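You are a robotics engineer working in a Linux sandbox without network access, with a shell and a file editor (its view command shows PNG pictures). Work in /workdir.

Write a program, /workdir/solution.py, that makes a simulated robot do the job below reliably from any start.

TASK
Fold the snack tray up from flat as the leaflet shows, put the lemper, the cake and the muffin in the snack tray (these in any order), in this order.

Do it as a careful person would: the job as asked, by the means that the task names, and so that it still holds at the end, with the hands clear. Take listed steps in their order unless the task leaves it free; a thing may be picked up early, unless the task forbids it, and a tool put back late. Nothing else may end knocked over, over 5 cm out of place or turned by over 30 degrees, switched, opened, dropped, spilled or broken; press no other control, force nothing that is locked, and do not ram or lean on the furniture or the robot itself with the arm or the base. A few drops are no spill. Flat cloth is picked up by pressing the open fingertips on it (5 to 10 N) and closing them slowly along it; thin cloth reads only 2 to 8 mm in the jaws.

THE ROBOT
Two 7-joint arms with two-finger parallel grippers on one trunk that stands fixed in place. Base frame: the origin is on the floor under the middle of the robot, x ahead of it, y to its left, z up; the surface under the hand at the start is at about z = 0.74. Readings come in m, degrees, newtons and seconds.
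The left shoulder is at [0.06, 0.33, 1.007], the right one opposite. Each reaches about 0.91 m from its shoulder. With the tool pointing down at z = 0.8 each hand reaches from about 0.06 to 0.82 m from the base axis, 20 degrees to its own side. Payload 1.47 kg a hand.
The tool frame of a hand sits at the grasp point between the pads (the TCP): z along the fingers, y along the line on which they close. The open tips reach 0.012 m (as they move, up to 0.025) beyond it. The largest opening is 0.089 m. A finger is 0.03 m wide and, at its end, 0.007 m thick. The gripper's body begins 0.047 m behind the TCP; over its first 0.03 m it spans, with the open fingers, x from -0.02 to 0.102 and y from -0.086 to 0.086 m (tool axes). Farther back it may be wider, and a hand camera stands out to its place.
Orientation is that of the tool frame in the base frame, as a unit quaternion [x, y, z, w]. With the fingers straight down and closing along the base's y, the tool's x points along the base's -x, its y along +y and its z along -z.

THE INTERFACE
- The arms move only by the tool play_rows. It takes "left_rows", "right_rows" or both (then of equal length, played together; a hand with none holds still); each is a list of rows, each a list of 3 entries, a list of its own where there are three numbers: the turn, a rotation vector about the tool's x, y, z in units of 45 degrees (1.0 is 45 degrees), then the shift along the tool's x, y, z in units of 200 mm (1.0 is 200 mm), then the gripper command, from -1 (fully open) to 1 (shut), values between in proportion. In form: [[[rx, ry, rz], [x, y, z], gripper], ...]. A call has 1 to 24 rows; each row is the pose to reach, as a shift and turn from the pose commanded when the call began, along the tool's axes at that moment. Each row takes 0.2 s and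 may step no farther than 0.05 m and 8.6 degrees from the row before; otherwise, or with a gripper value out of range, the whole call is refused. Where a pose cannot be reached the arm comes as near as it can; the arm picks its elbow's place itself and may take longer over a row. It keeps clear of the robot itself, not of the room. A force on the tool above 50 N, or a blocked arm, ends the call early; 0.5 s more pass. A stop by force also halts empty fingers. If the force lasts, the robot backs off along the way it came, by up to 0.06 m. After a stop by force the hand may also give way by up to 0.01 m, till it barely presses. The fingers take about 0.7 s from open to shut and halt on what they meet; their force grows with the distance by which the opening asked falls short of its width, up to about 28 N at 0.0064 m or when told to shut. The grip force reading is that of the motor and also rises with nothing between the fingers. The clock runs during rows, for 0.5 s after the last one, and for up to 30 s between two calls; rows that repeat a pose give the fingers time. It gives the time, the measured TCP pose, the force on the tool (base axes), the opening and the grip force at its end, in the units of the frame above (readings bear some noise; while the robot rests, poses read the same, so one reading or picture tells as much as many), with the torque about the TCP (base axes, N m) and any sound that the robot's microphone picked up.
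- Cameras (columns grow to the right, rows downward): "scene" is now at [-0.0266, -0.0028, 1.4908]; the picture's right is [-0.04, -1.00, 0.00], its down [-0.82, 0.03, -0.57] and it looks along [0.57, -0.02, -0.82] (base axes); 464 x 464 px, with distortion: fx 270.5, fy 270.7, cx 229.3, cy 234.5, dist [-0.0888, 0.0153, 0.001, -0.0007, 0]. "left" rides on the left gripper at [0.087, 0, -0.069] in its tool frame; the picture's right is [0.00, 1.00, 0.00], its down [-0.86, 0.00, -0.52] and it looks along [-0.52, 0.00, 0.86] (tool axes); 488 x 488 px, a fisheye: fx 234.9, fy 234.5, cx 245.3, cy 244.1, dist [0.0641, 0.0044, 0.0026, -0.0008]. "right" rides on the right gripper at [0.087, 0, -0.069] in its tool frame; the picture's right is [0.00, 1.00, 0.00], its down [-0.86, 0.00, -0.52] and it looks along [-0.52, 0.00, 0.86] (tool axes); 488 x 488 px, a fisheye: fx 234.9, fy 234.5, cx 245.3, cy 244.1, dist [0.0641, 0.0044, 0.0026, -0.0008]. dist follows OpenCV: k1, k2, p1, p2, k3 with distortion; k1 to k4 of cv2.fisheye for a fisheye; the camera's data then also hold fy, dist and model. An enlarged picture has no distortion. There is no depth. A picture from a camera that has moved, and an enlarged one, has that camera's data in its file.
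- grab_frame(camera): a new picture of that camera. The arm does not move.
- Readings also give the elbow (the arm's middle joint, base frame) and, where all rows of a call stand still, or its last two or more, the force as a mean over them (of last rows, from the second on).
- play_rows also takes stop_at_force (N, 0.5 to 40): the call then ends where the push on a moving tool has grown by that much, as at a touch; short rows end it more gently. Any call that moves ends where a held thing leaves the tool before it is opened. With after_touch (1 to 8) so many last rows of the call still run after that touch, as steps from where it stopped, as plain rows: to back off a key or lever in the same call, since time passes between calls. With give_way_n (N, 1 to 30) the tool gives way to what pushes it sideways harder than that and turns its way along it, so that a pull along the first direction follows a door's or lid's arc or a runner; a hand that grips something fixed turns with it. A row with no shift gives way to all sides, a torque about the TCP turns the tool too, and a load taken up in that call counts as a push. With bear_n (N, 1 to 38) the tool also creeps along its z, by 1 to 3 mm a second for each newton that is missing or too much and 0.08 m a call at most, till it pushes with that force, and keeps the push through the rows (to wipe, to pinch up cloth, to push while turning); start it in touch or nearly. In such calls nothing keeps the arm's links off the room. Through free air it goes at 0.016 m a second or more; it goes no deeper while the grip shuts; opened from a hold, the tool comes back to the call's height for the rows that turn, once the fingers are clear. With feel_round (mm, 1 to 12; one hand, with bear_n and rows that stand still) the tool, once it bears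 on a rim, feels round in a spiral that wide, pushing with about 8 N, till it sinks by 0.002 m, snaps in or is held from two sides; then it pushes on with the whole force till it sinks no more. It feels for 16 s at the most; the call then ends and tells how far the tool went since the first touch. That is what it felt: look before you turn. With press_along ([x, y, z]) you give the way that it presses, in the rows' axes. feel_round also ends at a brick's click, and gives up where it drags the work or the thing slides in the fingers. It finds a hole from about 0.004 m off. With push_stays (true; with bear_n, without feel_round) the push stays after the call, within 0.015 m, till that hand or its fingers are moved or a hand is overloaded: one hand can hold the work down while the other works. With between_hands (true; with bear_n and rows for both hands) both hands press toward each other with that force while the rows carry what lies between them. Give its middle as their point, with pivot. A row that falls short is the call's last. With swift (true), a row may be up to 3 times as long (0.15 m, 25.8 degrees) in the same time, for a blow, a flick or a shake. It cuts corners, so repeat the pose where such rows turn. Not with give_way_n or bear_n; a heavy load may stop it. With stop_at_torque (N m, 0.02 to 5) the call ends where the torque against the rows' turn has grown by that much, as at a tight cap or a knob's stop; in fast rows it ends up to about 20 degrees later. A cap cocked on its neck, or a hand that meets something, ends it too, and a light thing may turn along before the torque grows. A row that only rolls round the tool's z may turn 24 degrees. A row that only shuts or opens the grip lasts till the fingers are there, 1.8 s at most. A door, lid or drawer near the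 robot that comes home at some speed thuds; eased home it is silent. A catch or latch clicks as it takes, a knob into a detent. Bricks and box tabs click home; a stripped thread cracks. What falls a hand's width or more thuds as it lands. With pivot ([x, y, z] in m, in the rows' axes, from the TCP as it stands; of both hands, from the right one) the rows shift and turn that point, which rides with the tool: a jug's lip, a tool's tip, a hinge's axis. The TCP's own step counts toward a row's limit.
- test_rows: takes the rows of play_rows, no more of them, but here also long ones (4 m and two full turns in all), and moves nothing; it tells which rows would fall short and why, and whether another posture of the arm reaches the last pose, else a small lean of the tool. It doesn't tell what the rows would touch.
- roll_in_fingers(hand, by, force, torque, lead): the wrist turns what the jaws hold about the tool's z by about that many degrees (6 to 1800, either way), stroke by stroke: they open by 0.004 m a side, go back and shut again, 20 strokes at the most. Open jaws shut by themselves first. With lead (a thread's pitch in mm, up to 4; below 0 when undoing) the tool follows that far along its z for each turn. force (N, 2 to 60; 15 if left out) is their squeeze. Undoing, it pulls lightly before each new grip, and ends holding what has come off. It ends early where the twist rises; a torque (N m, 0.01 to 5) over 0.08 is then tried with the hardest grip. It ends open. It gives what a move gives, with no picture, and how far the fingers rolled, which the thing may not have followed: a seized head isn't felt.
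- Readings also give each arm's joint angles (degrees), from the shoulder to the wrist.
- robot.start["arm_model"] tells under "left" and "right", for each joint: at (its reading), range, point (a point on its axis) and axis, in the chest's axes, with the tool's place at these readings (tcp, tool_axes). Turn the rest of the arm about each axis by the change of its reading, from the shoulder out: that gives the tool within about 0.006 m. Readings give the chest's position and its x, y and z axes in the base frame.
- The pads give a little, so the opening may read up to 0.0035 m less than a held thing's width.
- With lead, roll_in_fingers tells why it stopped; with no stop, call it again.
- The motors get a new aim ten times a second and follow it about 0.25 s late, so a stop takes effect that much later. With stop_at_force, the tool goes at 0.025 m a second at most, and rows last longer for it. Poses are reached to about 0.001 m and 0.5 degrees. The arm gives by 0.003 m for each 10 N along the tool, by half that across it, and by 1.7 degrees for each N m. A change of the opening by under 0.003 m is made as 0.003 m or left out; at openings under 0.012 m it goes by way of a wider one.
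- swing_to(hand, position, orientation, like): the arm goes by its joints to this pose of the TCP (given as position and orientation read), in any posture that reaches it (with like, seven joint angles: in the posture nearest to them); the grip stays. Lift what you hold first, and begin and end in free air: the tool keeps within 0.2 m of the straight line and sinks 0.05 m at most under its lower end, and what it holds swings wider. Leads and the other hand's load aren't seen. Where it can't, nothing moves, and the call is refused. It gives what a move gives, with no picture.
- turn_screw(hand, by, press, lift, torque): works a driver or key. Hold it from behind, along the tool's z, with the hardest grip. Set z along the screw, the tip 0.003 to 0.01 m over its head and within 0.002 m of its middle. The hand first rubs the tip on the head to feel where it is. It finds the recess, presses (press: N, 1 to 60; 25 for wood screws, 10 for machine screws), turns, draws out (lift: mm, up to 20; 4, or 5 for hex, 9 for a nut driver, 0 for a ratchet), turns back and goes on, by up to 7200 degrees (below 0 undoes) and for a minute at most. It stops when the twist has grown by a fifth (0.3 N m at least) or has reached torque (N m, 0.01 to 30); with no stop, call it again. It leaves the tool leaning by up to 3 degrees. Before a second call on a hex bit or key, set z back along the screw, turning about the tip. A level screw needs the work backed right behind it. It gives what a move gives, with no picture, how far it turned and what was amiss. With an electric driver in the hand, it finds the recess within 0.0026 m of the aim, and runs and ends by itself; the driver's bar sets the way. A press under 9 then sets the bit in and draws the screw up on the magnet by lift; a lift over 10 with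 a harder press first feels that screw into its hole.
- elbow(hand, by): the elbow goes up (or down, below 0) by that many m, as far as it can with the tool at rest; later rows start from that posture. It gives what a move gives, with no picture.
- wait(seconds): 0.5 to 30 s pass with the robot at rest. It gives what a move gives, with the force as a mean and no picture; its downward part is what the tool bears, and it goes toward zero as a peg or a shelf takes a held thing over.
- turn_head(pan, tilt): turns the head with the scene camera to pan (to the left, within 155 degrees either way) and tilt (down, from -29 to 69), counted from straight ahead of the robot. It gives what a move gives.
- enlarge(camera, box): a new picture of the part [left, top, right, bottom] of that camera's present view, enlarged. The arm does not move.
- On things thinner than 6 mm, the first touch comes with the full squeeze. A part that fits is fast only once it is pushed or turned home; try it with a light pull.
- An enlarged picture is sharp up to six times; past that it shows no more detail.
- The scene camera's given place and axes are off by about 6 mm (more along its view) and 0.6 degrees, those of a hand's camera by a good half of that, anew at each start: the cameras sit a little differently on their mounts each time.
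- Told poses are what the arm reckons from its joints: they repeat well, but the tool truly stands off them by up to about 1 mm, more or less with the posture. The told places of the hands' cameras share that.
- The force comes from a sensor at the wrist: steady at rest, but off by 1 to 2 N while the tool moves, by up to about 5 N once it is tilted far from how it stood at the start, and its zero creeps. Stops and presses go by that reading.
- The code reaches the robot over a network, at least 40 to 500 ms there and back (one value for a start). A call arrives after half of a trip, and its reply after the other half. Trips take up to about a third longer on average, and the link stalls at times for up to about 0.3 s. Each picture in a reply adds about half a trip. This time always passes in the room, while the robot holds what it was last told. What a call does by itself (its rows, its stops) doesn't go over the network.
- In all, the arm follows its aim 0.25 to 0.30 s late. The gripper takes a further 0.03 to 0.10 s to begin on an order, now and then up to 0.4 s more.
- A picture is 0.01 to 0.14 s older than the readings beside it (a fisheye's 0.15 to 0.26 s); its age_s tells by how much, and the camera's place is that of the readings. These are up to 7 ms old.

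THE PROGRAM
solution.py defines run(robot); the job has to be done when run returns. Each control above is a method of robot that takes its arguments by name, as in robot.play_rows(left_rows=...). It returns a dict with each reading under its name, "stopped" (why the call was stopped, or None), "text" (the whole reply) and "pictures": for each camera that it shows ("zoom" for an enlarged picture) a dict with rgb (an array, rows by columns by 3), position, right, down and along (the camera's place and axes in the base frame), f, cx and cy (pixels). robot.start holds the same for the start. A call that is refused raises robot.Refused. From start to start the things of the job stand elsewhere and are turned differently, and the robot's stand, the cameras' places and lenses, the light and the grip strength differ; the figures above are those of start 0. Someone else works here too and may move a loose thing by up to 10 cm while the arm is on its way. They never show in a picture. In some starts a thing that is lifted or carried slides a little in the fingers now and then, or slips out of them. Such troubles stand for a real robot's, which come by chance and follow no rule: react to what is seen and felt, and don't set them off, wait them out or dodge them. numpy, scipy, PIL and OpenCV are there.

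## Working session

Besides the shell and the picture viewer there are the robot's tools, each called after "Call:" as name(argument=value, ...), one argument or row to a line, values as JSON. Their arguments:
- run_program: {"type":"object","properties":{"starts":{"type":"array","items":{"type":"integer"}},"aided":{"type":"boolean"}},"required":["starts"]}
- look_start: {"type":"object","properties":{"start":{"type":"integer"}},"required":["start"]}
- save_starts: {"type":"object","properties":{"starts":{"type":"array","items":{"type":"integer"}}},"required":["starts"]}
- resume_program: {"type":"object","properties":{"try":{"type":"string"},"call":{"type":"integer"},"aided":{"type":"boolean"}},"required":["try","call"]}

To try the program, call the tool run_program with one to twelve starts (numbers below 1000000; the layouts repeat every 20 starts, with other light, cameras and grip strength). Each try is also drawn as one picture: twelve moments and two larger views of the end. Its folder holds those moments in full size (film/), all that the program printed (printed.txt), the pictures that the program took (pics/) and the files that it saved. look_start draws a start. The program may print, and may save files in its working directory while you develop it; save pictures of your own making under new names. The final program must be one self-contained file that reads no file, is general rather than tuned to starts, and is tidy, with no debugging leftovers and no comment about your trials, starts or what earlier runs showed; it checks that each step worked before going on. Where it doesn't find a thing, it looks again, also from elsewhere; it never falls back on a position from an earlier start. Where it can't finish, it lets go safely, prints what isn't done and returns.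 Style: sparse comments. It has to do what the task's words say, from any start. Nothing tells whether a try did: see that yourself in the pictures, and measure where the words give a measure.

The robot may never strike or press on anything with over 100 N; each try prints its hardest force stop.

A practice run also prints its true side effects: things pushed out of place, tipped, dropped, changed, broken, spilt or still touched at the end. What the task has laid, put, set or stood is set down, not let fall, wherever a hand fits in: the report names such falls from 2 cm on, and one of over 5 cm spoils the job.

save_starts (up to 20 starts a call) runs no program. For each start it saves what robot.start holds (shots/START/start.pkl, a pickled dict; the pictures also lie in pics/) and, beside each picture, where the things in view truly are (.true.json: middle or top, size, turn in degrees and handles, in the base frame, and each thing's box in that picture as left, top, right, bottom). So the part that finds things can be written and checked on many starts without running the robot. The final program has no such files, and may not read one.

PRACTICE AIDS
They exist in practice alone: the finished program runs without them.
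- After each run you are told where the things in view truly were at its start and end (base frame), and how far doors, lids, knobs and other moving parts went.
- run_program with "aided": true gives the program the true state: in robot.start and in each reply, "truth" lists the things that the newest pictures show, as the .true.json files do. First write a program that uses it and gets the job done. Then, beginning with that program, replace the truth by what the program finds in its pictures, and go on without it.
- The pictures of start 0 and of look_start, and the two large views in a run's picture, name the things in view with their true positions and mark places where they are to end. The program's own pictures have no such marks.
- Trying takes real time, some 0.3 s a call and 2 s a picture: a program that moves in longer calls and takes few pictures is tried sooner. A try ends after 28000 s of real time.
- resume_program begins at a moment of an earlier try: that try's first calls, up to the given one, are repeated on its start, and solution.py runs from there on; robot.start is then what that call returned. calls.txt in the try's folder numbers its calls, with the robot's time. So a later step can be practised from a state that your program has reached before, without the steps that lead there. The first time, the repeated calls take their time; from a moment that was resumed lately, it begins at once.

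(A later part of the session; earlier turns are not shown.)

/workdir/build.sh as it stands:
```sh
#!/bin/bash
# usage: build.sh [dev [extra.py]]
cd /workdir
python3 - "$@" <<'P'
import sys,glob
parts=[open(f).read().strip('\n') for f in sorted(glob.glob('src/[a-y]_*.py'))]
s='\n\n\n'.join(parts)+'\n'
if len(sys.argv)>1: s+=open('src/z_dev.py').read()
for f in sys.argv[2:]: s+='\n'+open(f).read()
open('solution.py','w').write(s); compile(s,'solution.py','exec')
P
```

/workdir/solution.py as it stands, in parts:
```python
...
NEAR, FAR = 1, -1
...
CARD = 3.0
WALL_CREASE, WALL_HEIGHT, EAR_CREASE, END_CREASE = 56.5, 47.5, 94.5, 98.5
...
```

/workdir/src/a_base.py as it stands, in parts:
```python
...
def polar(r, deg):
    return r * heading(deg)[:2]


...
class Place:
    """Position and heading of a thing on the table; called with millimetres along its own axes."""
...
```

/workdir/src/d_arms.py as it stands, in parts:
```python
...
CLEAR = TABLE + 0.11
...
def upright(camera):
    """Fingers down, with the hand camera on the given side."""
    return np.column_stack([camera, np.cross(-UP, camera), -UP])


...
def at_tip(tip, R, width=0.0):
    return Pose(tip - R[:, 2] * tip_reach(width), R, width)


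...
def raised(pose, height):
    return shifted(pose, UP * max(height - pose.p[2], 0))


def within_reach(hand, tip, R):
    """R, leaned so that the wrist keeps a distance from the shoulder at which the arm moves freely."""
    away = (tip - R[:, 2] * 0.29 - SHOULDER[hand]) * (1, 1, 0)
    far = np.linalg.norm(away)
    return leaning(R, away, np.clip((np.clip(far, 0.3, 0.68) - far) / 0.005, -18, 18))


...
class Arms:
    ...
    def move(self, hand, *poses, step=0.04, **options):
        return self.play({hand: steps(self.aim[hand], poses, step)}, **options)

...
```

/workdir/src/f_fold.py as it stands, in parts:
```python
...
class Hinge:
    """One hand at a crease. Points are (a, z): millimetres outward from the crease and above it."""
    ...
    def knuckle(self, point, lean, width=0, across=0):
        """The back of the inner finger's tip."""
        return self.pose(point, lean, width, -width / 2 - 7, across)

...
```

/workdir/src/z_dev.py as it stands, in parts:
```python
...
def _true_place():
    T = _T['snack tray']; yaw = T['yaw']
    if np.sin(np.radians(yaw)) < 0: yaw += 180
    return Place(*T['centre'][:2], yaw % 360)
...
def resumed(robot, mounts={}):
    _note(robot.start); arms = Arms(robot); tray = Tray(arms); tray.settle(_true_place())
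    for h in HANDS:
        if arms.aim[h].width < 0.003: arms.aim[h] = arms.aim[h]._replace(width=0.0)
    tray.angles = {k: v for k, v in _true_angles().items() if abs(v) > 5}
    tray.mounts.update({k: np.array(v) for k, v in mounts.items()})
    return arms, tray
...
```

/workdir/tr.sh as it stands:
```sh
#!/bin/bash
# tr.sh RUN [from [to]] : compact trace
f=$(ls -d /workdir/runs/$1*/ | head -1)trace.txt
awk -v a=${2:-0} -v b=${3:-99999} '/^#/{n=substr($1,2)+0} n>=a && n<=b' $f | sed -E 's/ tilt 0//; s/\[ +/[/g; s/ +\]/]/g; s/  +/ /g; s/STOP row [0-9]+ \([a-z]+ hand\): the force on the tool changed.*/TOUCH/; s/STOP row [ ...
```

```bash
cd /workdir && ./tr.sh 052_start5 140 290 | cut -c1-260
```

```text
#142 273.0 work.ears.aside L [263.8 79.7 146.] w0.0 F[0.1,0.4,0.1] q[-29,-14,-2,141,-1,52,80] | [0.432 0.258 84.] W 86/85 L 74/74 0/0/0 R -41/-40 0/0/0
#143 274.6 work.ears.release.slide.bear R [-41.6 -2.4 8.] w0.0 F[-6.1,-9.9,28.5] q[54,40,1,101,28,21,125] | [0.433 0.259 84.] W 86/85 L 74/74 0/0/0 R -41/-40 0/0/0
#144 275.9 work.ears.release.rise R [-41.7 -2.4 8.4] w0.0 F[2.2,0.8,7.1] q[54,40,1,101,29,21,125] | [0.433 0.259 84.] W 86/85 L 74/74 0/0/0 R -41/-40 0/0/0
#145 277.1 work.ears.release.rise R [-43.2 -1.7 81.4] w0.0 F[0.4,-1.2,0.3] q[56,31,-3,102,25,30,130] | [0.432 0.258 84.] W 86/85 L 74/74 0/0/0 R -41/-40 0/0/0
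#146 278.9 work.ears.__init__.aside R [-274. 24.5 141.9] w0.0 F[0.2,-0.4,0.3] q[59,1,-14,126,0,54,145] | [0.432 0.258 84.] W 86/85 L 74/74 0/0/0 R -41/-40 0/0/0
#147 282.4 work.ears.__init__.travel L [47.3 0.7 62.7] w0.0 F[-0.1,0.3,-0.5] q[-11,1,4,143,30,46,54] | [0.432 0.258 84.] W 86/85 L 74/74 0/0/0 R -41/-40 0/0/0
#148 285.9 work.ears.__init__.land.lower L [47.4 0.6 8.4] w0.0 F[0.6,0.2,0.3] q[-11,10,5,143,35,37,49] | [0.432 0.258 84.] W 86/85 L 74/74 0/0/0 R -41/-40 0/0/0 TOUCH
#149 287.7 work.ears.__init__.bear L [47.4 0.5 7.7] w0.0 F[-9.7,-1.5,26.4] q[-11,10,5,143,35,37,49] | [0.432 0.258 84.] W 86/85 L 74/74 0/0/0 R -41/-40 0/0/0
#150 289.2 work.ears.__init__.slide.bear L [47.4 0.7 7.5] w0.0 F[-1.0,-5.3,28.1] q[-11,9,5,144,36,36,47] | [0.432 0.258 84.] W 86/85 L 74/74 0/0/0 R -41/-40 0/0/0
#151 290.4 work.ears.__init__.slide.bear L [47.3 0.7 7.5] w0.0 F[-1.4,-1.7,28.0] q[-11,9,5,144,36,36,48] | [0.432 0.258 84.] W 86/85 L 74/74 0/0/0 R -41/-40 0/0/0
#152 292.1 work.ears.look.travel R [-110.9 -0.1 99.6] w0.0 F[0.0,-0.1,0.8] q[60,32,-9,91,6,59,145] | [0.432 0.258 84.] W 86/85 L 74/74 0/0/0 R -41/-40 0/0/0
 FIT @154 err [0.6 -0.7] 0.6 agree 0.94 moved 1.1 seen W 87/86 L 75/75 0/0/0 R -40/-38 0/0/0 | [0.432 0.258 84.] W 86/85 L 74/74 0/0/0 R -41/-40 0/0/0
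#155 296.0 work.ears.travel R [-124.1 112.1 12.] w0.0 F[-0.1,-0.3,0.2] q[68,29,-6,112,5,40,154] | [0.432 0.259 84.] W 86/85 L 74/74 0/0/0 R -41/-40 0/0/0
#156 301.2 work.ears R [-80.4 28.1 12.3] w0.0 F[0.7,-1.6,0.5] q[62,41,-7,91,6,48,148] | [0.432 0.259 84.] W 87/85 L 74/74 0/0/0 R 149/-40 0/0/0
#157 303.7 work.ears R [-131.4 24.2 70.2] w0.0 F[0.3,-0.3,0.1] q[61,28,-8,102,5,50,146] | [0.432 0.259 84.] W 85/85 L 74/74 0/0/0 R 75/-40 0/0/0
#158 306.3 work.ears.travel R [-121. -116.2 12.4] w0.0 F[0.4,-0.3,0.3] q[50,50,-8,74,8,56,135] | [0.432 0.259 84.] W 85/85 L 74/74 0/0/0 R 75/-40 0/0/0
#159 311.6 work.ears R [-79. -30.7 12.5] w0.0 F[-0.5,-0.8,0.4] q[58,47,-8,81,8,53,143] | [0.432 0.259 84.] W 85/85 L 74/74 0/0/0 R 75/150 0/0/0
#160 314.0 work.ears R [-130.2 -28.6 70.5] w0.0 F[0.1,-0.7,0.1] q[58,33,-10,94,7,54,141] | [0.432 0.259 84.] W 85/83 L 74/74 0/0/0 R 75/76 0/0/0
#161 315.9 work.ears.look.travel R [-110. -2. 105.6] w0.0 F[0.0,-0.4,0.0] q[60,31,-9,91,6,58,144] | [0.432 0.259 84.] W 85/83 L 74/74 0/0/0 R 75/76 0/0/0
 FIT @163 err [0.2 -0.6] 0.7 agree 0.95 moved 0.6 seen W 86/84 L 75/75 0/0/0 R 77/78 0/0/0 | [0.432 0.259 84.] W 85/83 L 74/74 0/0/0 R 75/76 0/0/0
 SHAPE @163 [0,-684,-876,-693,-1377,-1569,-894,-1578,-1770]
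 FIT @163 err [0.2 -0.6] 0.7 agree 0.95 moved 0.6 seen W 86/84 L 75/75 0/0/0 R 77/78 0/0/0 | [0.432 0.259 84.] W 85/83 L 74/74 0/0/0 R 75/76 0/0/0
#164 319.9 work.ears.aside R [-272.8 23.7 146.2] w0.0 F[-0.2,-0.3,0.2] q[59,1,-14,126,0,53,148] | [0.432 0.259 84.] W 85/83 L 74/74 0/0/0 R 75/76 0/0/0
#165 321.3 work.ears.release.slide.bear L [46.5 0.3 7.5] w0.0 F[-10.9,-1.4,28.6] q[-11,10,5,143,35,37,49] | [0.432 0.259 84.] W 85/83 L 74/74 0/0/0 R 75/76 0/0/0
#166 322.6 work.ears.release.rise L [46.6 0.5 12.2] w0.0 F[-0.1,0.3,-0.7] q[-11,9,5,143,35,38,49] | [0.432 0.259 84.] W 85/83 L 74/74 0/0/0 R 75/76 0/0/0
#167 323.6 work.ears.release.rise L [45.9 1.3 86.8] w0.0 F[-0.1,0.3,-0.9] q[-11,-3,4,142,28,50,57] | [0.432 0.259 84.] W 85/83 L 74/74 0/0/0 R 75/76 0/0/0
#168 325.2 work.end.__init__.travel L [45.1 0.1 63.2] w0.0 F[-0.1,0.5,-0.5] q[-11,1,4,142,30,46,55] | [0.432 0.259 84.] W 85/83 L 74/74 0/0/0 R 75/76 0/0/0
#169 328.8 work.end.__init__.land.lower L [44.9 0.6 8.4] w0.0 F[-0.1,0.5,-0.5] q[-10,10,4,143,35,37,49] | [0.433 0.259 84.] W 85/83 L 74/74 0/0/0 R 75/76 0/0/0 TOUCH
#170 330.7 work.end.__init__.bear L [44.9 0.2 7.7] w0.0 F[-10.2,-1.4,26.4] q[-10,10,4,143,35,37,49] | [0.433 0.259 84.] W 85/83 L 74/74 0/0/0 R 75/76 0/0/0
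#171 332.1 work.end.__init__.slide.bear L [45. 0.5 7.6] w0.0 F[0.3,-4.7,27.2] q[-10,9,5,144,37,36,47] | [0.433 0.259 84.] W 85/83 L 74/74 0/0/0 R 75/76 0/0/0
#172 333.4 work.end.__init__.slide.bear L [45. 0.4 7.5] w0.0 F[-1.5,-3.0,27.8] q[-10,10,5,144,36,36,48] | [0.433 0.259 84.] W 85/83 L 74/74 0/0/0 R 75/76 0/0/0
#173 339.5 work.end.look.travel.turn_for.swing R [-272.9 24.8 145.9] w0.0 F[0.2,-0.5,-0.1] q[50,1,-5,126,0,53,-124] | [0.433 0.259 84.] W 85/83 L 74/74 0/0/0 R 75/76 0/0/0
#174 341.7 work.end.look.travel R [-161.6 -2.1 105.6] w29.9 F[-0.1,-0.5,0.4] q[47,23,4,104,-2,54,-123] | [0.433 0.259 84.] W 85/83 L 74/74 0/0/0 R 75/76 0/0/0
 FIT @176 err [-0.8 -0.3] 0.8 agree 0.96 moved 1.2 seen W 84/84 L 74/75 0/0/0 R 75/76 0/0/0 | [0.433 0.259 84.] W 85/83 L 74/74 0/0/0 R 75/76 0/0/0
#177 345.2 work.end.lift_edge.travel R [-193. -2.1 15.9] w29.9 F[0.2,-0.6,0.3] q[41,25,6,120,4,30,-132] | [0.433 0.259 84.] W 85/83 L 74/74 0/0/0 R 75/76 0/0/0
#178 347.2 work.end.lift_edge.land.lower R [-192. -2. 2.8] w29.9 F[0.0,-0.7,0.2] q[41,26,6,120,3,28,-131] | [0.433 0.259 84.] W 85/83 L 74/74 0/0/0 R 75/76 0/0/0 TOUCH
#179 349.6 work.end.lift_edge R [-183.4 -3.2 2.4] w31.2 F[-2.7,-7.5,3.3] q[42,28,6,117,3,30,-130] | [0.433 0.259 84.] W 85/83 L 74/74 0/0/0 R 75/76 0/0/0
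#180 351.1 work.end.lift_edge.bear R [-183.3 -3.2 2.4] w31.2 F[-2.7,-7.4,3.1] q[42,28,6,117,3,30,-130] | [0.433 0.259 84.] W 85/83 L 74/74 0/0/0 R 75/76 0/0/0
#181 352.7 work.end.lift_edge.bear R [-183.4 -3.2 4.7] w31.2 F[1.0,-7.3,0.1] q[42,27,6,118,3,29,-130] | [0.433 0.259 84.] W 85/83 L 74/74 0/0/0 R 75/76 1/1/1
#182 354.4 work.end.lift_edge.bear R [-182.8 -3.4 8.8] w31.2 F[-1.6,-8.5,0.5] q[42,27,6,118,3,30,-130] | [0.433 0.259 84.] W 85/83 L 74/74 0/0/0 R 75/76 1/3/3
#183 356.0 work.end.lift_edge.bear R [-181.3 -3.5 16.5] w31.2 F[-0.6,-8.3,1.0] q[41,26,6,118,3,31,-130] | [0.433 0.259 84.] W 85/83 L 74/74 0/0/0 R 75/76 2/6/6
#184 357.7 work.end.lift_edge.bear R [-178.2 -3.3 25.9] w31.2 F[-0.4,-8.0,1.8] q[41,25,7,117,3,33,-130] | [0.433 0.259 84.] W 85/83 L 74/74 0/0/0 R 75/76 2/12/11
#185 359.3 work.end.lift_edge.bear R [-172. -3.4 34.9] w31.2 F[-0.7,-7.0,2.4] q[42,25,7,115,2,34,-129] | [0.433 0.259 84.] W 85/83 L 74/74 0/0/0 R 75/76 0/22/16
#186 360.9 work.end.lift_edge.bear R [-164.8 -3.4 41.7] w31.2 F[-1.8,-7.4,4.9] q[42,25,7,114,2,36,-128] | [0.433 0.259 84.] W 85/83 L 74/74 0/0/0 R 75/76 0/29/22
#187 363.9 work.end.lift_edge R [-193.9 -2.3 32.1] w29.9 F[0.0,-0.7,0.1] q[39,22,8,121,3,31,-132] | [0.433 0.259 84.] W 85/83 L 74/74 0/0/0 R 75/76 0/10/6
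#188 365.2 work.end.roll_end R [-218. -3.1 29.2] w0.0 F[0.0,-1.1,0.1] q[22,18,22,133,25,16,-156] | [0.433 0.259 84.] W 85/83 L 74/74 0/0/0 R 75/76 0/10/6
#189 366.4 work.end.roll_end R [-213.4 -3. 6.4] w0.0 F[0.0,-1.0,-0.1] q[23,23,22,132,25,13,-156] | [0.433 0.259 84.] W 85/83 L 74/74 0/0/0 R 75/76 0/10/6
#190 370.1 work.end.roll_end R [-84.7 -0.8 84.6] w0.0 F[0.4,-1.6,1.1] q[40,26,13,109,12,29,-134] | [0.433 0.259 84.] W 82/81 L 74/74 0/0/0 R 89/89 86/23/15
#191 371.5 work.end.roll_end R [-92.3 4.7 77.2] w27.9 F[-0.6,-1.7,1.2] q[40,26,13,111,11,28,-133] | [0.433 0.259 84.] W 82/81 L 74/74 0/0/0 R 90/90 90/24/16
#192 373.1 work.end.roll_end R [-100.1 13.9 64.3] w56.1 F[0.8,-1.2,2.7] q[42,27,12,112,9,28,-131] | [0.433 0.259 84.] W 82/81 L 74/74 0/0/0 R 90/90 90/36/20
#193 374.6 work.end.roll_end R [-97.1 23.3 56.1] w56.1 F[1.3,-1.4,2.6] q[44,28,10,111,7,29,-128] | [0.433 0.259 84.] W 82/81 L 74/74 0/0/0 R 90/90 90/51/19
#194 375.8 work.end.roll_end R [-95.7 28.8 50.] w56.1 F[2.2,-1.4,3.0] q[44,28,10,112,7,27,-127] | [0.433 0.259 84.] W 82/82 L 74/74 0/0/0 R 90/90 90/62/20
#195 377.4 work.end.roll_end R [-86.5 30.6 42.6] w31.9 F[0.1,-1.4,3.7] q[48,31,8,105,2,35,-122] | [0.433 0.259 84.] W 83/83 L 74/74 0/0/0 R 90/90 90/75/33
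#196 380.1 work.end.roll_end R [-84. 30.4 7.] w31.9 F[-0.2,0.4,1.8] q[53,40,4,93,-4,46,-116] | [0.433 0.259 84.] W 85/85 L 74/74 0/0/0 R 90/90 90/93/59
#197 382.0 work.end.roll_end.close_on_wall R [-95. 28.9 9.2] w14.1 F[0.1,-0.3,-0.1] q[53,39,4,96,-4,46,-116] | [0.433 0.259 84.] W 85/85 L 74/74 0/0/0 R 90/90 90/70/108 LEFT
#198 383.0 work.end.roll_end.close_on_wall R [-95.1 29.2 9.5] w9.2 F[1.2,2.3,1.7] q[52,38,4,96,-4,46,-116] | [0.433 0.259 84.] W 85/85 L 74/74 0/0/0 R 90/90 90/71/109
#199 384.5 work.end.release.slide.bear L [45.5 0.2 7.6] w0.0 F[-9.2,0.0,27.7] q[-10,10,4,143,35,37,49] | [0.433 0.259 84.] W 85/85 L 74/74 0/0/0 R 90/90 90/71/109
#200 385.7 work.end.release.rise L [45.1 0.4 11.3] w0.0 F[0.0,-0.1,-0.6] q[-10,9,4,143,35,38,49] | [0.433 0.259 85.] W 85/85 L 74/74 0/0/0 R 90/90 90/71/109
#201 386.8 work.end.release.rise L [45.4 0.8 88.2] w0.0 F[0.1,0.1,-1.1] q[-10,-3,3,142,28,50,57] | [0.433 0.259 85.] W 85/85 L 74/74 0/0/0 R 90/90 90/71/109
#202 389.4 work.end.lock_end.travel.turn_for.aside L [262.5 75.6 145.] w0.0 F[-0.1,-0.1,-0.6] q[-26,-14,-5,141,-1,52,73] | [0.433 0.259 85.] W 85/85 L 74/74 0/0/0 R 90/90 90/71/109
#203 392.3 work.end.lock_end.travel.turn_for.swing L [264.7 76. 145.2] w0.0 F[0.1,0.2,-0.8] q[-31,-13,-1,141,0,53,8] | [0.433 0.258 85.] W 85/85 L 74/74 0/0/0 R 90/90 90/71/109
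#204 395.1 work.end.lock_end.travel L [-35.9 -41.8 88.1] w0.0 F[0.1,0.2,-0.7] q[-7,25,23,105,-5,79,13] | [0.433 0.258 85.] W 85/85 L 74/74 0/0/0 R 90/90 90/71/109
#205 396.8 work.end.lock_end L [-96. -31.3 68.] w0.0 F[0.2,-0.1,-0.4] q[-2,27,24,106,-4,75,19] | [0.433 0.258 85.] W 85/85 L 74/74 0/0/0 R 90/90 90/72/109
#206 398.2 work.end.lock_end.press.bear L [-96.2 -31.6 58.6] w0.0 F[-3.2,1.2,10.2] q[-2,28,24,106,-4,74,19] | [0.433 0.258 85.] W 85/85 L 74/74 0/0/0 R 90/90 90/72/108
#207 399.7 work.end.lock_end.press.bear L [-96.2 -31.5 58.3] w0.0 F[-0.2,0.3,11.6] q[-2,28,24,107,-4,73,19] | [0.433 0.258 85.] W 85/85 L 74/74 0/0/0 R 90/90 90/72/108
#208 400.9 work.end.lock_end.grip R [-94.6 30.9 8.] w13.2 F[0.2,-0.5,-0.2] q[53,38,4,96,-4,45,-116] | [0.433 0.258 85.] W 88/88 L 74/74 0/0/0 R 90/90 90/82/97 HEARD click,click
#209 402.4 work.end.lock_end.press.bear L [-96.4 -31.5 57.4] w0.0 F[-3.2,2.3,21.1] q[-2,28,24,107,-4,73,19] | [0.433 0.258 85.] W 88/88 L 74/74 0/0/0 R 90/90 89/82/97
#210 403.6 work.end.lock_end.rise L [-94.7 -29.4 62.6] w0.0 F[0.0,0.3,-0.2] q[-2,27,24,107,-4,74,19] | [0.432 0.258 85.] W 88/88 L 74/74 0/0/0 R 90/90 89/82/97
#211 404.4 work.end.lock_end.rise L [-94.7 -29.4 88.9] w0.0 F[-0.3,0.2,-0.6] q[-2,25,25,106,-2,78,18] | [0.432 0.258 85.] W 88/88 L 74/74 0/0/0 R 90/90 89/82/97
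#212 407.1 work.end.lock_end.aside L [265.7 75.6 146.3] w0.0 F[0.2,0.0,-0.3] q[-30,-14,-2,141,0,53,14] | [0.432 0.257 85.] W 88/88 L 74/74 0/0/0 R 90/90 89/82/97
#213 408.5 work.end.lock_end.grip R [-93.5 30. 8.5] w35.2 F[0.2,-0.4,0.2] q[53,38,4,96,-4,45,-116] | [0.432 0.257 85.] W 88/88 L 74/74 0/0/0 R 90/90 89/82/97
#214 409.8 work.end.lock_end.rise R [-93.7 30. 23.7] w35.2 F[0.1,-0.5,0.1] q[52,37,4,96,-4,47,-116] | [0.432 0.257 85.] W 88/88 L 74/74 0/0/0 R 90/90 89/82/97
#215 411.6 work.end.lock_end.rise R [-92.8 30.9 84.4] w35.2 F[0.0,-0.2,0.3] q[52,32,6,94,-4,55,-116] | [0.432 0.257 85.] W 88/88 L 74/74 0/0/0 R 90/90 89/82/97
#216 412.7 work.end.look.travel R [-58. -0.7 105.2] w35.2 F[0.2,-0.4,0.1] q[51,40,6,76,-4,64,-117] | [0.432 0.257 85.] W 88/88 L 74/74 0/0/0 R 90/90 89/82/97
 FIT @218 err [1.5 -1.5] 0.2 agree 1.00 moved 1.2 seen W 88/89 L 75/79 0/0/0 R 89/89 90/89/90 | [0.432 0.257 85.] W 88/88 L 74/74 0/0/0 R 90/90 89/82/97
 SHAPE @218 [0,-1901,-5294,-4362]
 FIT @218 err [1.5 -1.5] 0.2 agree 1.00 moved 1.2 seen W 88/89 L 75/79 0/0/0 R 89/89 90/89/90 | [0.432 0.257 85.] W 88/88 L 74/74 0/0/0 R 90/90 89/82/97
#219 415.8 work.last_end.slide_tray.survey L [255. 95.1 255.5] w0.0 F[-0.5,0.3,-0.5] q[-32,-24,0,132,0,72,14] | [0.432 0.257 85.] W 88/88 L 74/74 0/0/0 R 90/90 89/82/97
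#220 418.1 work.last_end.slide_tray.survey.swing L [255.7 94.6 255.6] w0.0 F[0.2,0.2,-0.4] q[-29,-24,-3,132,-1,72,-59] | [0.432 0.257 85.] W 88/88 L 74/74 0/0/0 R 90/90 89/82/97
#221 420.7 work.last_end.slide_tray.survey.aside R [-271.9 27.5 145.7] w35.2 F[0.2,-0.5,0.5] q[41,0,4,126,0,53,-120] | [0.432 0.257 85.] W 88/88 L 74/74 0/0/0 R 90/90 89/82/97
#222 424.2 work.last_end.slide_tray.survey R [-780.3 1.8 253.7] w35.2 F[0.4,-0.5,0.1] q[6,-28,-32,131,-14,74,-106] | [0.432 0.257 85.] W 88/88 L 74/74 0/0/0 R 90/90 89/82/97
#223 426.7 work.last_end.slide_tray.survey.swing R [-780.7 4.3 255.5] w35.2 F[0.2,-0.3,0.2] q[-31,-24,-2,132,-1,72,-60] | [0.432 0.257 85.] W 88/88 L 74/74 0/0/0 R 90/90 89/82/97
#224 427.8 work.last_end.slide_tray.survey | [0.432 0.257 85.] W 88/88 L 74/74 0/0/0 R 90/90 89/82/97
 FIT @226 err [1.4 -3.7] 0.2 agree 1.00 moved 1.0 seen W 89/89 L 75/75 0/0/0 R 89/89 90/90/90 | [0.432 0.257 85.] W 88/88 L 74/74 0/0/0 R 90/90 89/82/97
#227 432.5 work.last_end.slide_tray.survey.look.travel L [2.7 -3.1 106.] w0.0 F[0.2,0.5,-0.4] q[-4,-9,14,144,3,45,-87] | [0.432 0.257 85.] W 88/88 L 74/74 0/0/0 R 90/90 89/82/97
 FIT @229 err [-1.7 1.] 0.0 agree 0.97 moved 5.9 seen W 89/89 L 76/76 0/0/0 R 89/89 92/90/90 | [0.432 0.257 85.] W 88/88 L 74/74 0/0/0 R 90/90 89/82/97
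#230 437.0 work.last_end.slide_tray.aside L [260.6 74.3 145.9] w0.0 F[-0.4,0.2,-0.3] q[-27,-14,-4,142,-1,53,-83] | [0.432 0.257 85.] W 88/88 L 74/74 0/0/0 R 90/90 89/82/97
#231 441.0 work.last_end.slide_tray.travel.turn_for.aside R [-275.5 26.4 146.5] w35.2 F[-0.2,-0.4,0.0] q[7,0,37,126,0,53,-60] | [0.432 0.257 85.] W 88/88 L 74/74 0/0/0 R 90/90 89/82/97
#232 443.9 work.last_end.slide_tray.travel.turn_for.swing R [-275.3 27.8 146.2] w35.2 F[0.0,-0.3,0.2] q[8,0,36,127,0,53,-122] | [0.432 0.257 85.] W 88/88 L 74/74 0/0/0 R 90/90 89/82/97
#233 446.1 work.last_end.slide_tray.travel R [-97. 0.5 69.1] w35.2 F[0.0,-0.3,0.4] q[28,40,33,90,-25,58,-107] | [0.432 0.257 85.] W 88/88 L 74/74 0/0/0 R 90/90 89/82/97
 FIT @235 err [-0.2 -1.3] 0.3 agree 0.98 moved 3.1 seen W 89/89 L 75/76 0/0/0 R 89/89 91/90/90 | [0.432 0.257 85.] W 88/88 L 74/74 0/0/0 R 90/90 89/82/97
#236 450.3 work.last_end.slide_tray R [-95.5 -2.2 28.6] w35.2 F[0.0,-0.5,-0.1] q[29,44,31,90,-27,53,-106] | [0.432 0.257 85.] W 88/88 L 74/74 0/0/0 R 90/90 89/82/97
#237 452.1 work.last_end.slide_tray R [-95.5 -3.4 27.8] w9.7 F[0.1,-0.5,0.1] q[29,44,31,90,-27,53,-106] | [0.431 0.257 85.] W 88/88 L 74/74 0/0/0 R 90/90 90/82/98
#238 456.0 work.last_end.slide_tray R [-95.4 -2.3 28.] w9.7 F[-0.2,-0.3,0.7] q[17,32,35,111,-25,45,-114] | [0.41 0.174 90.] W 88/88 L 74/74 0/0/0 R 90/90 90/82/98
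#239 457.4 work.last_end.slide_tray R [-95.3 -2.6 27.6] w34.8 F[0.0,-0.2,0.4] q[17,32,35,111,-25,44,-114] | [0.41 0.174 90.] W 88/88 L 74/74 0/0/0 R 90/90 89/81/98
#240 458.7 work.last_end.slide_tray.look.travel.rise R [-94.8 -2.7 42.8] w34.8 F[0.1,-0.6,-0.1] q[16,30,36,111,-24,46,-114] | [0.41 0.174 90.] W 88/88 L 74/74 0/0/0 R 90/90 89/81/98
#241 459.9 work.last_end.slide_tray.look.travel.rise R [-94.8 -2. 85.8] w34.8 F[0.1,-0.5,-0.2] q[14,26,39,109,-20,51,-117] | [0.41 0.174 90.] W 88/88 L 74/74 0/0/0 R 90/90 89/81/98
#242 460.9 work.last_end.slide_tray.look.travel R [-40. -1.3 105.3] w34.8 F[0.4,-0.3,0.1] q[22,33,38,96,-23,59,-113] | [0.41 0.174 90.] W 88/88 L 74/74 0/0/0 R 90/90 89/81/98
 FIT @244 err [0.8 -1.7] 0.2 agree 0.99 moved 1.0 seen W 87/89 L 75/79 0/0/0 R 89/89 90/88/90 | [0.41 0.174 90.] W 88/88 L 74/74 0/0/0 R 90/90 89/81/98
#245 464.2 work.last_end.end.__init__.aside L [271.6 30. 146.] w0.0 F[0.2,0.1,0.1] q[-21,-21,1,148,1,54,-84] | [0.41 0.174 90.] W 88/88 L 74/74 0/0/0 R 90/90 89/81/98
#246 466.1 work.last_end.end.__init__.travel.turn_for.aside R [-269.2 30.4 144.4] w34.8 F[0.2,-0.6,-0.2] q[-1,-12,36,138,10,52,-135] | [0.41 0.174 90.] W 88/88 L 74/74 0/0/0 R 90/90 89/81/98
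#247 472.2 work.last_end.end.__init__.travel.turn_for.swing R [-268.8 30.1 145.8] w34.8 F[0.0,-0.2,-0.1] q[24,-10,12,138,2,52,138] | [0.41 0.174 90.] W 88/88 L 74/74 0/0/0 R 90/90 89/81/98
#248 474.8 work.last_end.end.__init__.travel R [-44.7 -1.7 61.9] w0.0 F[0.0,-0.5,-0.2] q[38,27,14,108,-2,40,142] | [0.41 0.174 90.] W 88/88 L 74/74 0/0/0 R 90/90 89/81/98
#249 478.7 work.last_end.end.__init__.land.lower R [-44.1 -1.4 4.9] w0.0 F[-0.1,-0.8,0.5] q[40,33,12,109,-3,32,142] | [0.41 0.174 90.] W 88/88 L 74/74 0/0/0 R 90/90 89/81/98 TOUCH
#250 480.6 work.last_end.end.__init__.bear R [-43.7 -0.7 4.2] w0.0 F[-7.8,-8.6,27.9] q[40,33,12,109,-3,32,142] | [0.412 0.175 90.] W 88/88 L 74/74 0/0/0 R 90/90 89/81/98
#251 482.2 work.last_end.end.__init__.slide.bear R [-43.7 -0.7 4.6] w0.0 F[-0.1,1.9,26.9] q[40,33,12,110,-3,30,142] | [0.412 0.175 90.] W 88/88 L 74/74 0/0/0 R 90/90 89/81/98
#252 484.7 work.last_end.end.look.travel.turn_for.swing L [270.3 32.3 146.3] w0.0 F[0.3,-0.1,-0.2] q[-20,-21,0,148,0,53,-1] | [0.412 0.175 90.] W 88/88 L 74/74 0/0/0 R 90/90 89/81/98
#253 486.1 work.last_end.end.look.travel L [159.4 1.5 104.4] w29.9 F[0.0,-0.1,-0.2] q[-9,-14,8,149,2,45,-3] | [0.412 0.175 90.] W 88/88 L 74/74 0/0/0 R 90/90 89/81/98
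 FIT @255 err [1. -0.1] -0.3 agree 0.84 moved 1.7 seen W 90/89 L 76/75 0/0/0 R 89/89 90/90/90 | [0.412 0.175 90.] W 88/88 L 74/74 0/0/0 R 90/90 89/81/98
#256 489.9 work.last_end.end.lift_edge.travel L [193.2 -1.4 16.2] w29.9 F[0.4,0.3,-0.5] q[-9,2,1,151,15,29,-22] | [0.412 0.175 90.] W 88/88 L 74/74 0/0/0 R 90/90 89/81/98
#257 491.9 work.last_end.end.lift_edge.land.lower L [193.6 -1.7 2.5] w29.9 F[0.4,0.1,-0.1] q[-9,4,1,151,16,26,-23] | [0.412 0.175 90.] W 88/88 L 74/74 0/0/0 R 90/90 89/81/98 TOUCH
#258 494.6 work.last_end.end.lift_edge L [183.2 -1.7 2.4] w31.2 F[-0.4,8.0,1.7] q[-8,4,2,152,15,25,-20] | [0.412 0.175 90.] W 88/88 L 74/74 0/0/0 R 90/90 89/81/98
#259 496.0 work.last_end.end.lift_edge.bear L [183.2 -1.8 2.4] w31.2 F[-0.2,7.9,1.7] q[-8,4,2,152,15,25,-20] | [0.412 0.175 90.] W 88/88 L 74/74 0/0/0 R 90/90 89/81/98
#260 497.7 work.last_end.end.lift_edge.bear L [182.6 -1.3 6.8] w31.7 F[1.2,8.2,0.0] q[-8,4,1,151,15,27,-20] | [0.412 0.175 90.] W 88/88 L 74/74 0/2/2 R 90/90 89/81/98
#261 499.3 work.last_end.end.lift_edge.bear L [181.8 -1.6 11.9] w31.7 F[0.4,8.2,0.6] q[-8,2,1,151,15,28,-20] | [0.412 0.175 90.] W 88/88 L 74/74 1/5/5 R 90/90 89/81/98
#262 501.0 work.last_end.end.lift_edge.bear L [180.5 -1.5 17.7] w31.7 F[-1.8,8.2,0.8] q[-8,1,1,152,15,29,-20] | [0.412 0.175 90.] W 88/88 L 74/74 1/8/8 R 90/90 89/81/98
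#263 502.6 work.last_end.end.lift_edge.bear L [176.7 -1.6 27.6] w31.7 F[0.7,8.2,1.7] q[-8,-1,2,152,14,30,-19] | [0.412 0.175 90.] W 88/88 L 74/74 2/13/13 R 90/90 89/81/98
#264 504.2 work.last_end.end.lift_edge.bear L [171.1 -1.8 35.] w31.2 F[0.8,6.5,2.2] q[-8,-2,2,151,13,32,-17] | [0.412 0.175 90.] W 88/88 L 74/74 0/22/18 R 90/90 89/81/98
#265 505.9 work.last_end.end.lift_edge.bear L [164.7 -1.7 41.1] w31.2 F[-1.7,7.2,5.4] q[-7,-3,2,151,14,33,-16] | [0.412 0.175 90.] W 88/88 L 74/74 0/23/28 R 90/90 89/81/98
#266 509.5 work.last_end.end.lift_edge L [193.4 -0.8 31.] w29.9 F[0.1,-0.2,-0.3] q[-9,-1,0,151,14,32,-22] | [0.412 0.175 90.] W 88/88 L 74/74 0/7/9 R 90/90 89/81/98
#267 510.6 work.last_end.end.roll_end L [217.8 -1.9 29.7] w0.0 F[0.3,0.1,0.1] q[-15,4,-5,145,29,42,-44] | [0.412 0.175 90.] W 88/88 L 74/74 0/7/9 R 90/90 89/81/98
#268 511.8 work.last_end.end.roll_end L [213. -0.6 6.5] w0.0 F[0.5,0.0,-0.2] q[-14,8,-4,145,32,38,-46] | [0.412 0.175 90.] W 88/88 L 74/74 0/7/9 R 90/90 89/81/98
#269 515.5 work.last_end.end.roll_end L [83.8 -0.1 84.3] w0.0 F[0.0,0.1,-0.2] q[-4,-9,6,150,31,44,-22] | [0.412 0.175 90.] W 88/88 L 74/74 4/9/9 R 90/90 89/81/98
#270 516.7 work.last_end.end.roll_end L [91.7 -5.5 76.2] w27.9 F[0.2,0.2,-0.3] q[-5,-7,5,149,30,42,-23] | [0.412 0.175 90.] W 88/88 L 74/74 4/9/9 R 90/90 89/81/98
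#271 518.3 work.last_end.end.roll_end L [99.1 -15.1 62.7] w56.1 F[0.0,0.1,-0.1] q[-5,-3,6,148,28,39,-22] | [0.412 0.175 90.] W 88/88 L 74/74 4/9/9 R 90/90 89/81/98
#272 519.8 work.last_end.end.roll_end L [96.5 -26. 54.1] w56.1 F[-0.1,-0.2,-0.2] q[-4,0,7,146,26,36,-19] | [0.412 0.175 90.] W 88/88 L 74/74 4/9/9 R 90/90 89/81/98
#273 521.0 work.last_end.end.roll_end L [95.3 -30.9 46.9] w56.1 F[0.3,0.4,-0.3] q[-4,2,7,145,26,35,-19] | [0.412 0.175 90.] W 88/88 L 74/74 4/9/9 R 90/90 89/81/98
#274 522.7 work.last_end.end.roll_end L [85.3 -31.5 39.9] w31.9 F[0.0,0.0,-0.2] q[-2,2,8,146,18,32,-9] | [0.412 0.175 90.] W 88/88 L 74/82 4/9/9 R 90/90 89/81/98
#275 525.3 work.last_end.end.roll_end L [84.4 -31.2 5.8] w31.9 F[0.2,0.1,-0.4] q[3,8,8,146,-2,26,12] | [0.412 0.175 90.] W 88/88 L 74/84 4/9/9 R 90/90 89/81/98
#276 527.1 work.last_end.end.roll_end.close_on_wall L [94.2 -31.2 8.4] w12.8 F[0.6,0.0,0.0] q[2,7,7,146,-2,27,10] | [0.412 0.175 90.] W 88/88 L 74/84 4/9/9 R 90/90 89/81/98
#277 528.2 work.last_end.end.roll_end.close_on_wall L [94.6 -31.1 7.8] w2.9 F[-0.9,-2.0,0.4] q[2,7,7,146,-2,26,10] | [0.412 0.175 90.] W 88/88 L 74/90 4/9/9 R 90/90 89/81/98
#278 529.8 work.last_end.end.release.slide.bear R [-44.3 -0.7 3.9] w0.0 F[-7.4,-9.4,29.6] q[41,34,11,109,-3,32,142] | [0.413 0.176 90.] W 88/88 L 74/90 4/9/9 R 90/90 89/81/98
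#279 531.1 work.last_end.end.release.rise R [-44.7 -0.5 5.1] w0.0 F[1.2,1.1,3.5] q[40,33,12,109,-2,32,142] | [0.413 0.176 90.] W 88/88 L 74/90 4/9/9 R 90/90 89/81/98
#280 532.3 work.last_end.end.release.rise R [-45.9 3.8 82.8] w0.0 F[0.5,-0.4,0.3] q[39,24,13,108,0,42,141] | [0.415 0.175 91.] W 88/88 L 74/89 4/9/8 R 90/90 89/81/98
#281 534.3 work.last_end.end.lock_end.travel.turn_for.aside R [-269. 46.5 143.5] w0.0 F[-0.1,-0.4,0.6] q[30,-10,6,137,2,52,138] | [0.416 0.174 92.] W 88/88 L 74/88 4/9/8 R 90/90 89/81/98
#282 539.9 work.last_end.end.lock_end.travel.turn_for.swing R [-264.4 52. 146.1] w0.0 F[0.2,-0.6,0.3] q[35,-10,1,137,0,52,-107] | [0.418 0.173 93.] W 88/88 L 74/87 4/9/8 R 90/90 89/81/98
#283 542.5 work.last_end.end.lock_end.travel R [40.6 48.4 88.6] w0.0 F[0.3,-1.3,-0.2] q[59,30,10,100,-43,48,-83] | [0.419 0.173 93.] W 88/88 L 74/86 4/9/8 R 90/90 89/81/98
#284 544.2 work.last_end.end.lock_end R [100. 35. 68.] w0.0 F[0.2,-1.3,-0.4] q[62,43,10,82,-42,53,-85] | [0.419 0.173 93.] W 88/88 L 74/86 4/9/8 R 90/90 89/81/98
#285 545.6 work.last_end.end.lock_end.press.bear R [98.8 34.5 53.7] w0.0 F[0.2,-1.7,-0.2] q[62,44,10,83,-43,51,-84] | [0.419 0.173 93.] W 88/88 L 74/86 4/9/8 R 90/90 89/81/98
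#286 547.1 work.last_end.end.lock_end.press.bear R [99.8 32.6 52.8] w0.0 F[0.5,-3.5,11.3] q[62,45,10,83,-44,51,-84] | [0.419 0.173 93.] W 91/88 L 72/87 4/9/8 R 90/90 90/81/98
#287 548.5 work.last_end.end.lock_end.grip L [96.3 -31. 7.6] w12.8 F[-0.1,0.0,-0.2] q[2,8,7,146,-3,27,11] | [0.418 0.173 93.] tilt 2 W 91/88 L 72/81 4/9/8 R 90/90 90/81/98
#288 550.0 work.last_end.end.lock_end.press.bear R [99.7 31. 52.8] w0.0 F[0.5,-1.9,11.9] q[62,44,10,83,-44,50,-83] | [0.418 0.173 93.] W 91/88 L 72/80 4/9/8 R 90/90 90/81/98
#289 551.6 work.last_end.end.lock_end.grip L [96.2 -30.8 7.9] w2.9 F[-0.2,0.4,-0.4] q[2,8,7,146,-2,26,10] | [0.418 0.173 93.] W 91/88 L 72/87 4/9/8 R 90/90 90/81/98
#290 553.0 work.last_end.end.lock_end.press.bear R [99.7 30.8 52.6] w0.0 F[-0.1,-4.3,20.3] q[62,44,10,83,-44,50,-83] | [0.418 0.173 93.] W 92/88 L 72/87 3/9/8 R 90/90 90/81/98
```

```bash
cd /workdir && grep -n -E "50[5-9]\.[0-9]|510\.[0-9]" runs/052_start5/calls.txt | cut -c1-160 | head; grep -E "MOUNTS" runs/052_start5/trace.txt; head -3 runs/052_start5/calls.txt | cut -c1-200
```

```text
265:265 505.9 s play_rows
266:266 509.5 s play_rows
267:267 510.6 s play_rows
  MOUNTS err [-0.3 -0.4] 0.5 [ 0.4284  0.2537 84.4662] agree 0.96 {'left': [2.73, -1.47, 2.94, 0.04, 0.19, -0.38], 'right': [-0.17, 0.78, -1.88, -0.0, 0.02, -0.19]}
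1 1.1 s wait
2 4.1 s swing_to
3 6.7 s swing_to
```

```bash
cd /workdir && cat > e.py <<'E'
def run(robot):
    arms,tray=resumed(robot)
    place=Place(0.412,0.175,90); place=_true_place(); hand='left'; end=1
    hinge=Hinge(arms, hand, place(END_CREASE * end, 0, CARD / 2), place.u * end, -place.v * end)
    arms.move(hand, hinge.knuckle(polar(116, 15), 20))
    arms.move(hand, hinge.knuckle(polar(108, 4), 20), step=0.01)
    arc = [(95, 5), (90, 9)] + [(88, a) for a in range(16, 73, 8)]
    for p in arc:
        arms.move(hand, hinge.knuckle(polar(*p), 20), step=0.013)
E
./build.sh dev e.py
```

```text
(no output)
```

Call:
resume_program(
  try="052_start5",
  call=266,
  aided=true,
)

```text
start 5: the program ran to its end; ended at 520 s after 12 calls; force stops 0; side effects: st box is still touched; picture: runs/053_start5/film.png
truly, at the start (base frame, m): snack tray middle [0.473, 0.256, 0.741], turned 66.0 degrees; lemper middle [0.574, -0.153, 0.766], turned 87.0 degrees; snack tray inside top [0.47, 0.258, 0.743], turned 66.0 degrees; cake middle [0.576, -0.075, 0.765], turned 2.0 degrees; muffin middle [0.577, 0.002, 0.767], turned -1.0 degrees; cake board middle [0.576, -0.075, 0.744], turned -1.0 degrees; snack tray left back ear middle [0.353, 0.178, 0.741], turned to 0.0 degrees (shut 90.0, open 0.0); snack tray left outer wall middle [0.424, 0.144, 0.741], turned to 0.0 degrees (shut 90.0, open 0.0); snack tray back wall middle [0.399, 0.288, 0.741], turned to -0.0 degrees (shut 90.0, open 0.0); snack tray left wall top middle [0.414, 0.119, 0.741], turned to -0.0 degrees (shut 90.0, open 0.0); snack tray left inner wall middle [0.403, 0.094, 0.741], turned to -0.0 degrees (shut 90.0, open 0.0); snack tray left front ear middle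 [0.498, 0.115, 0.741], turned to -0.0 degrees (shut 90.0, open 0.0); snack tray front wall middle [0.547, 0.224, 0.741], turned to -0.0 degrees (shut 90.0, open 0.0); snack tray right back ear middle [0.448, 0.397, 0.741], turned to -0.0 degrees (shut 90.0, open 0.0); snack tray right outer wall middle [0.522, 0.368, 0.741], turned to 0.0 degrees (shut 90.0, open 0.0); sieve disc middle [0.595, -0.285, 0.75], turned -90.0 degrees
truly, at the end (base frame, m): snack tray middle [0.412, 0.175, 0.741], turned 90.0 degrees; lemper middle [0.574, -0.153, 0.766], turned 87.0 degrees; snack tray inside top [0.408, 0.175, 0.743], turned 90.0 degrees; cake middle [0.576, -0.075, 0.765], turned 2.0 degrees; muffin middle [0.577, 0.002, 0.767], turned -1.0 degrees; snack tray left inner wall middle [0.411, 0.084, 0.767], turned to 98.0 degrees (shut 90.0, open 0.0); snack tray left outer wall middle [0.411, 0.077, 0.766], turned to 89.4 degrees (shut 90.0, open 0.0); snack tray left wall top middle [0.411, 0.08, 0.79], turned to 81.1 degrees (shut 90.0, open 0.0); snack tray left front ear middle [0.444, 0.08, 0.765], turned to 89.5 degrees (shut 90.0, open 0.0); snack tray left back ear middle [0.379, 0.08, 0.765], turned to 89.5 degrees (shut 90.0, open 0.0); snack tray front wall middle [0.469, 0.175, 0.766], turned to 87.7 degrees (shut 90.0, open 0.0); snack tray back wall middle [0.354, 0.175, 0.766], turned to 87.8 degrees (shut 90.0, open 0.0); snack tray right inner wall middle [0.413, 0.349, 0.758], turned to 8.9 degrees (shut 90.0, open 0.0); snack tray right back ear middle [0.379, 0.277, 0.765], turned to 74.0 degrees (shut 90.0, open 0.0); snack tray right front ear middle [0.446, 0.276, 0.765], turned to 74.1 degrees (shut 90.0, open 0.0); snack tray right wall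 top middle [0.413, 0.325, 0.747], turned to 10.9 degrees (shut 90.0, open 0.0)
truly, parts that move: snack tray left back ear turns from 90 (shut) to 0 (open) degrees: 0 at the start, -78.9 to 148.7 on the way, 89.5 at the end; snack tray left outer wall turns from 90 (shut) to 0 (open) degrees: 0 at the start, 0 to 90.5 on the way, 89.4 at the end; snack tray back wall turns from 90 (shut) to 0 (open) degrees: -0 at the start, -0 to 161.5 on the way, 87.8 at the end; snack tray left wall top turns from 90 (shut) to 0 (open) degrees: -0 at the start, -0 to 92.6 on the way, 81.1 at the end; snack tray left inner wall turns from 90 (shut) to 0 (open) degrees: -0 at the start, -0 to 109.1 on the way, 98 at the end; snack tray left front ear turns from 90 (shut) to 0 (open) degrees: -0 at the start, -78.9 to 149.8 on the way, 89.5 at the end; snack tray front wall turns from 90 (shut) to 0 (open) degrees: -0 at the start, -0 to 161.2 on the way, 87.7 at the end; snack tray right back ear turns from 90 (shut) to 0 (open) degrees: -0 at the start, -78.9 to 146.4 on the way, 74 at the end
```

```bash
cd /workdir && ./tr.sh 053_start5 | sed -E 's/q\[[^]]*\]//; s/\| \[[^]]*\]//'
```

```text
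#1 510.6 L [216.2 0.3 28.7] w0.0 F[0.0,0.2,0.0]   W 88/88 L 74/74 0/7/9 R 90/90 89/81/98
#2 511.8 L [212.4 0.3 6.5] w0.0 F[0.3,0.1,-0.1]   W 88/88 L 74/74 0/7/9 R 90/90 89/81/98
#3 512.8 L [200.5 -0.5 7.5] w0.0 F[-0.6,3.0,0.0]   W 88/88 L 74/74 0/8/10 R 90/90 89/81/98
#4 513.7 L [198.1 -0.7 14.5] w0.0 F[-1.8,7.8,2.9]   W 88/88 L 74/74 0/11/15 R 90/90 89/81/98
#5 514.5 L [192.2 -0.3 24.5] w0.0 F[0.7,5.0,1.6]   W 88/88 L 74/74 0/18/22 R 90/90 89/81/98
#6 515.4 L [186.9 -0.5 35.2] w0.0 F[1.4,2.8,0.5]   W 88/88 L 74/74 6/20/23 R 90/90 89/81/98
#7 516.2 L [180. -0.4 45.4] w0.0 F[0.3,2.5,0.9]   W 88/88 L 74/74 12/21/24 R 90/90 89/81/98
#8 517.0 L [172.3 0.2 54.7] w0.0 F[1.1,1.5,-1.7]   W 88/88 L 74/74 18/24/25 R 90/90 89/81/98
#9 517.9 L [163.5 0.4 63.7] w0.0 F[0.7,1.9,-1.2]   W 87/87 L 75/74 23/28/26 R 90/90 89/81/98
#10 518.7 L [154.2 0.8 71.5] w0.0 F[-0.8,2.3,-0.1]   W 86/86 L 76/74 25/34/26 R 89/89 89/81/98
#11 519.6 L [142.8 1.4 77.1] w0.0 F[0.1,-0.1,-0.2]   W 88/88 L 74/74 25/11/9 R 90/90 89/81/98
#12 520.4 L [130.9 0.8 82.] w0.0 F[0.1,0.5,-0.3]   W 88/88 L 74/74 25/11/9 R 90/90 89/81/98
```

```bash
cd /workdir && cat > e.py <<'E'
def run(robot):
    arms,tray=resumed(robot)
    place=_true_place(); hand='left'; end=1
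    for side in (NEAR, FAR):
        def peg(outward, inward, z=12):
            tip = place((EAR_CREASE + outward) * end, (WALL_CREASE - inward) * side, z)
            return at_tip(tip, within_reach(hand, tip, upright(place.u * end)))
        arms.move(hand, raised(arms.aim[hand], CLEAR))
        arms.move(hand, peg(40,30,90), peg(40,30))
        arms.move(hand, *[peg(*p) for p in [(16, 31), (2, 36), (-7, 34), (-15, 27)]], step=0.008)
        for p in [(-21,21),(-25,17),(-27,14)]:
            arms.move(hand, peg(*p), step=0.008)
        arms.move(hand, peg(-15,27), peg(-7,34), peg(2, 36), peg(16, 31), peg(36, 30), peg(36, 30, 70), step=0.015)
    hinge=Hinge(arms, hand, place(END_CREASE * end, 0, CARD / 2), place.u * end, -place.v * end)
    arms.move(hand, hinge.knuckle((116, 80), 20))
    arms.move(hand, hinge.knuckle(polar(116, 15), 20))
    arms.move(hand, hinge.knuckle(polar(108, 4), 20), step=0.01)
    arc = [(95, 5), (90, 11), (85, 19)] + [(82, a) for a in range(28, 105, 8)]
    for p in arc:
        arms.move(hand, hinge.knuckle(polar(*p), 20), step=0.013)
E
./build.sh dev e.py; cat > trs.sh <<'E'
#!/bin/bash
./tr.sh "$@" | sed -E 's/ q\[[^]]*\]//; s/\| \[[^]]*\]/|/'
E
chmod +x trs.sh
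```

```text
(no output)
```

Call:
resume_program(
  try="052_start5",
  call=266,
  aided=true,
)

```text
start 5: the program ran to its end; ended at 551 s after 30 calls; force stops 0; side effects: st box is still touched; st box right inner is still touched; picture: runs/054_start5/film.png
truly, at the start (base frame, m): snack tray middle [0.473, 0.256, 0.741], turned 66.0 degrees; lemper middle [0.574, -0.153, 0.766], turned 87.0 degrees; snack tray inside top [0.47, 0.258, 0.743], turned 66.0 degrees; cake middle [0.576, -0.075, 0.765], turned 2.0 degrees; muffin middle [0.577, 0.002, 0.767], turned -1.0 degrees; cake board middle [0.576, -0.075, 0.744], turned -1.0 degrees; snack tray left back ear middle [0.353, 0.178, 0.741], turned to 0.0 degrees (shut 90.0, open 0.0); snack tray left outer wall middle [0.424, 0.144, 0.741], turned to 0.0 degrees (shut 90.0, open 0.0); snack tray back wall middle [0.399, 0.288, 0.741], turned to -0.0 degrees (shut 90.0, open 0.0); snack tray left wall top middle [0.414, 0.119, 0.741], turned to -0.0 degrees (shut 90.0, open 0.0); snack tray left inner wall middle [0.403, 0.094, 0.741], turned to -0.0 degrees (shut 90.0, open 0.0); snack tray left front ear middle [0.498, 0.115, 0.741], turned to -0.0 degrees (shut 90.0, open 0.0); snack tray front wall middle [0.547, 0.224, 0.741], turned to -0.0 degrees (shut 90.0, open 0.0); snack tray right back ear middle [0.448, 0.397, 0.741], turned to -0.0 degrees (shut 90.0, open 0.0); snack tray right outer wall middle [0.522, 0.368, 0.741], turned to 0.0 degrees (shut 90.0, open 0.0); sieve disc middle [0.595, -0.285, 0.75], turned -90.0 degrees
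truly, at the end (base frame, m): snack tray middle [0.414, 0.174, 0.741], turned 89.0 degrees; lemper middle [0.574, -0.153, 0.766], turned 87.0 degrees; snack tray inside top [0.41, 0.175, 0.743], turned 89.0 degrees; snack tray right inner wall middle [0.416, 0.268, 0.812], turned to 26.7 degrees (shut 90.0, open 0.0); snack tray left inner wall middle [0.411, 0.083, 0.767], turned to 98.0 degrees (shut 90.0, open 0.0); snack tray left outer wall middle [0.411, 0.076, 0.766], turned to 89.4 degrees (shut 90.0, open 0.0); snack tray left wall top middle [0.411, 0.079, 0.79], turned to 81.1 degrees (shut 90.0, open 0.0); snack tray right wall top middle [0.416, 0.285, 0.791], turned to 30.3 degrees (shut 90.0, open 0.0); snack tray left back ear middle [0.379, 0.08, 0.765], turned to 89.5 degrees (shut 90.0, open 0.0); snack tray left front ear middle [0.444, 0.079, 0.765], turned to 89.5 degrees (shut 90.0, open 0.0); snack tray back wall middle [0.356, 0.176, 0.766], turned to 88.1 degrees (shut 90.0, open 0.0); snack tray front wall middle [0.471, 0.173, 0.766], turned to 88.0 degrees (shut 90.0, open 0.0); snack tray right outer wall middle [0.416, 0.279, 0.765], turned to 74.4 degrees (shut 90.0, open 0.0); snack tray right back ear middle [0.383, 0.269, 0.765], turned to 93.5 degrees (shut 90.0, open 0.0); snack tray right front ear middle [0.449, 0.266, 0.765], turned to 95.5 degrees (shut 90.0, open 0.0); cake board middle [0.576, -0.075, 0.744], turned -1.0 degrees
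truly, parts that move: snack tray left back ear turns from 90 (shut) to 0 (open) degrees: 0 at the start, 0 to 89.5 on the way, 89.5 at the end; snack tray left outer wall turns from 90 (shut) to 0 (open) degrees: 0 at the start, 0 to 89.4 on the way, 89.4 at the end; snack tray back wall turns from 90 (shut) to 0 (open) degrees: -0 at the start, -0 to 88.1 on the way, 88.1 at the end; snack tray left wall top turns from 90 (shut) to 0 (open) degrees: -0 at the start, -0 to 81.1 on the way, 81.1 at the end; snack tray left inner wall turns from 90 (shut) to 0 (open) degrees: -0 at the start, -0 to 98 on the way, 98 at the end; snack tray left front ear turns from 90 (shut) to 0 (open) degrees: -0 at the start, -0 to 89.5 on the way, 89.5 at the end; snack tray front wall turns from 90 (shut) to 0 (open) degrees: -0 at the start, -0 to 88.1 on the way, 88 at the end; snack tray right back ear turns from 90 (shut) to 0 (open) degrees: -0 at the start, -0 to 172 on the way, 93.5 at the end
```

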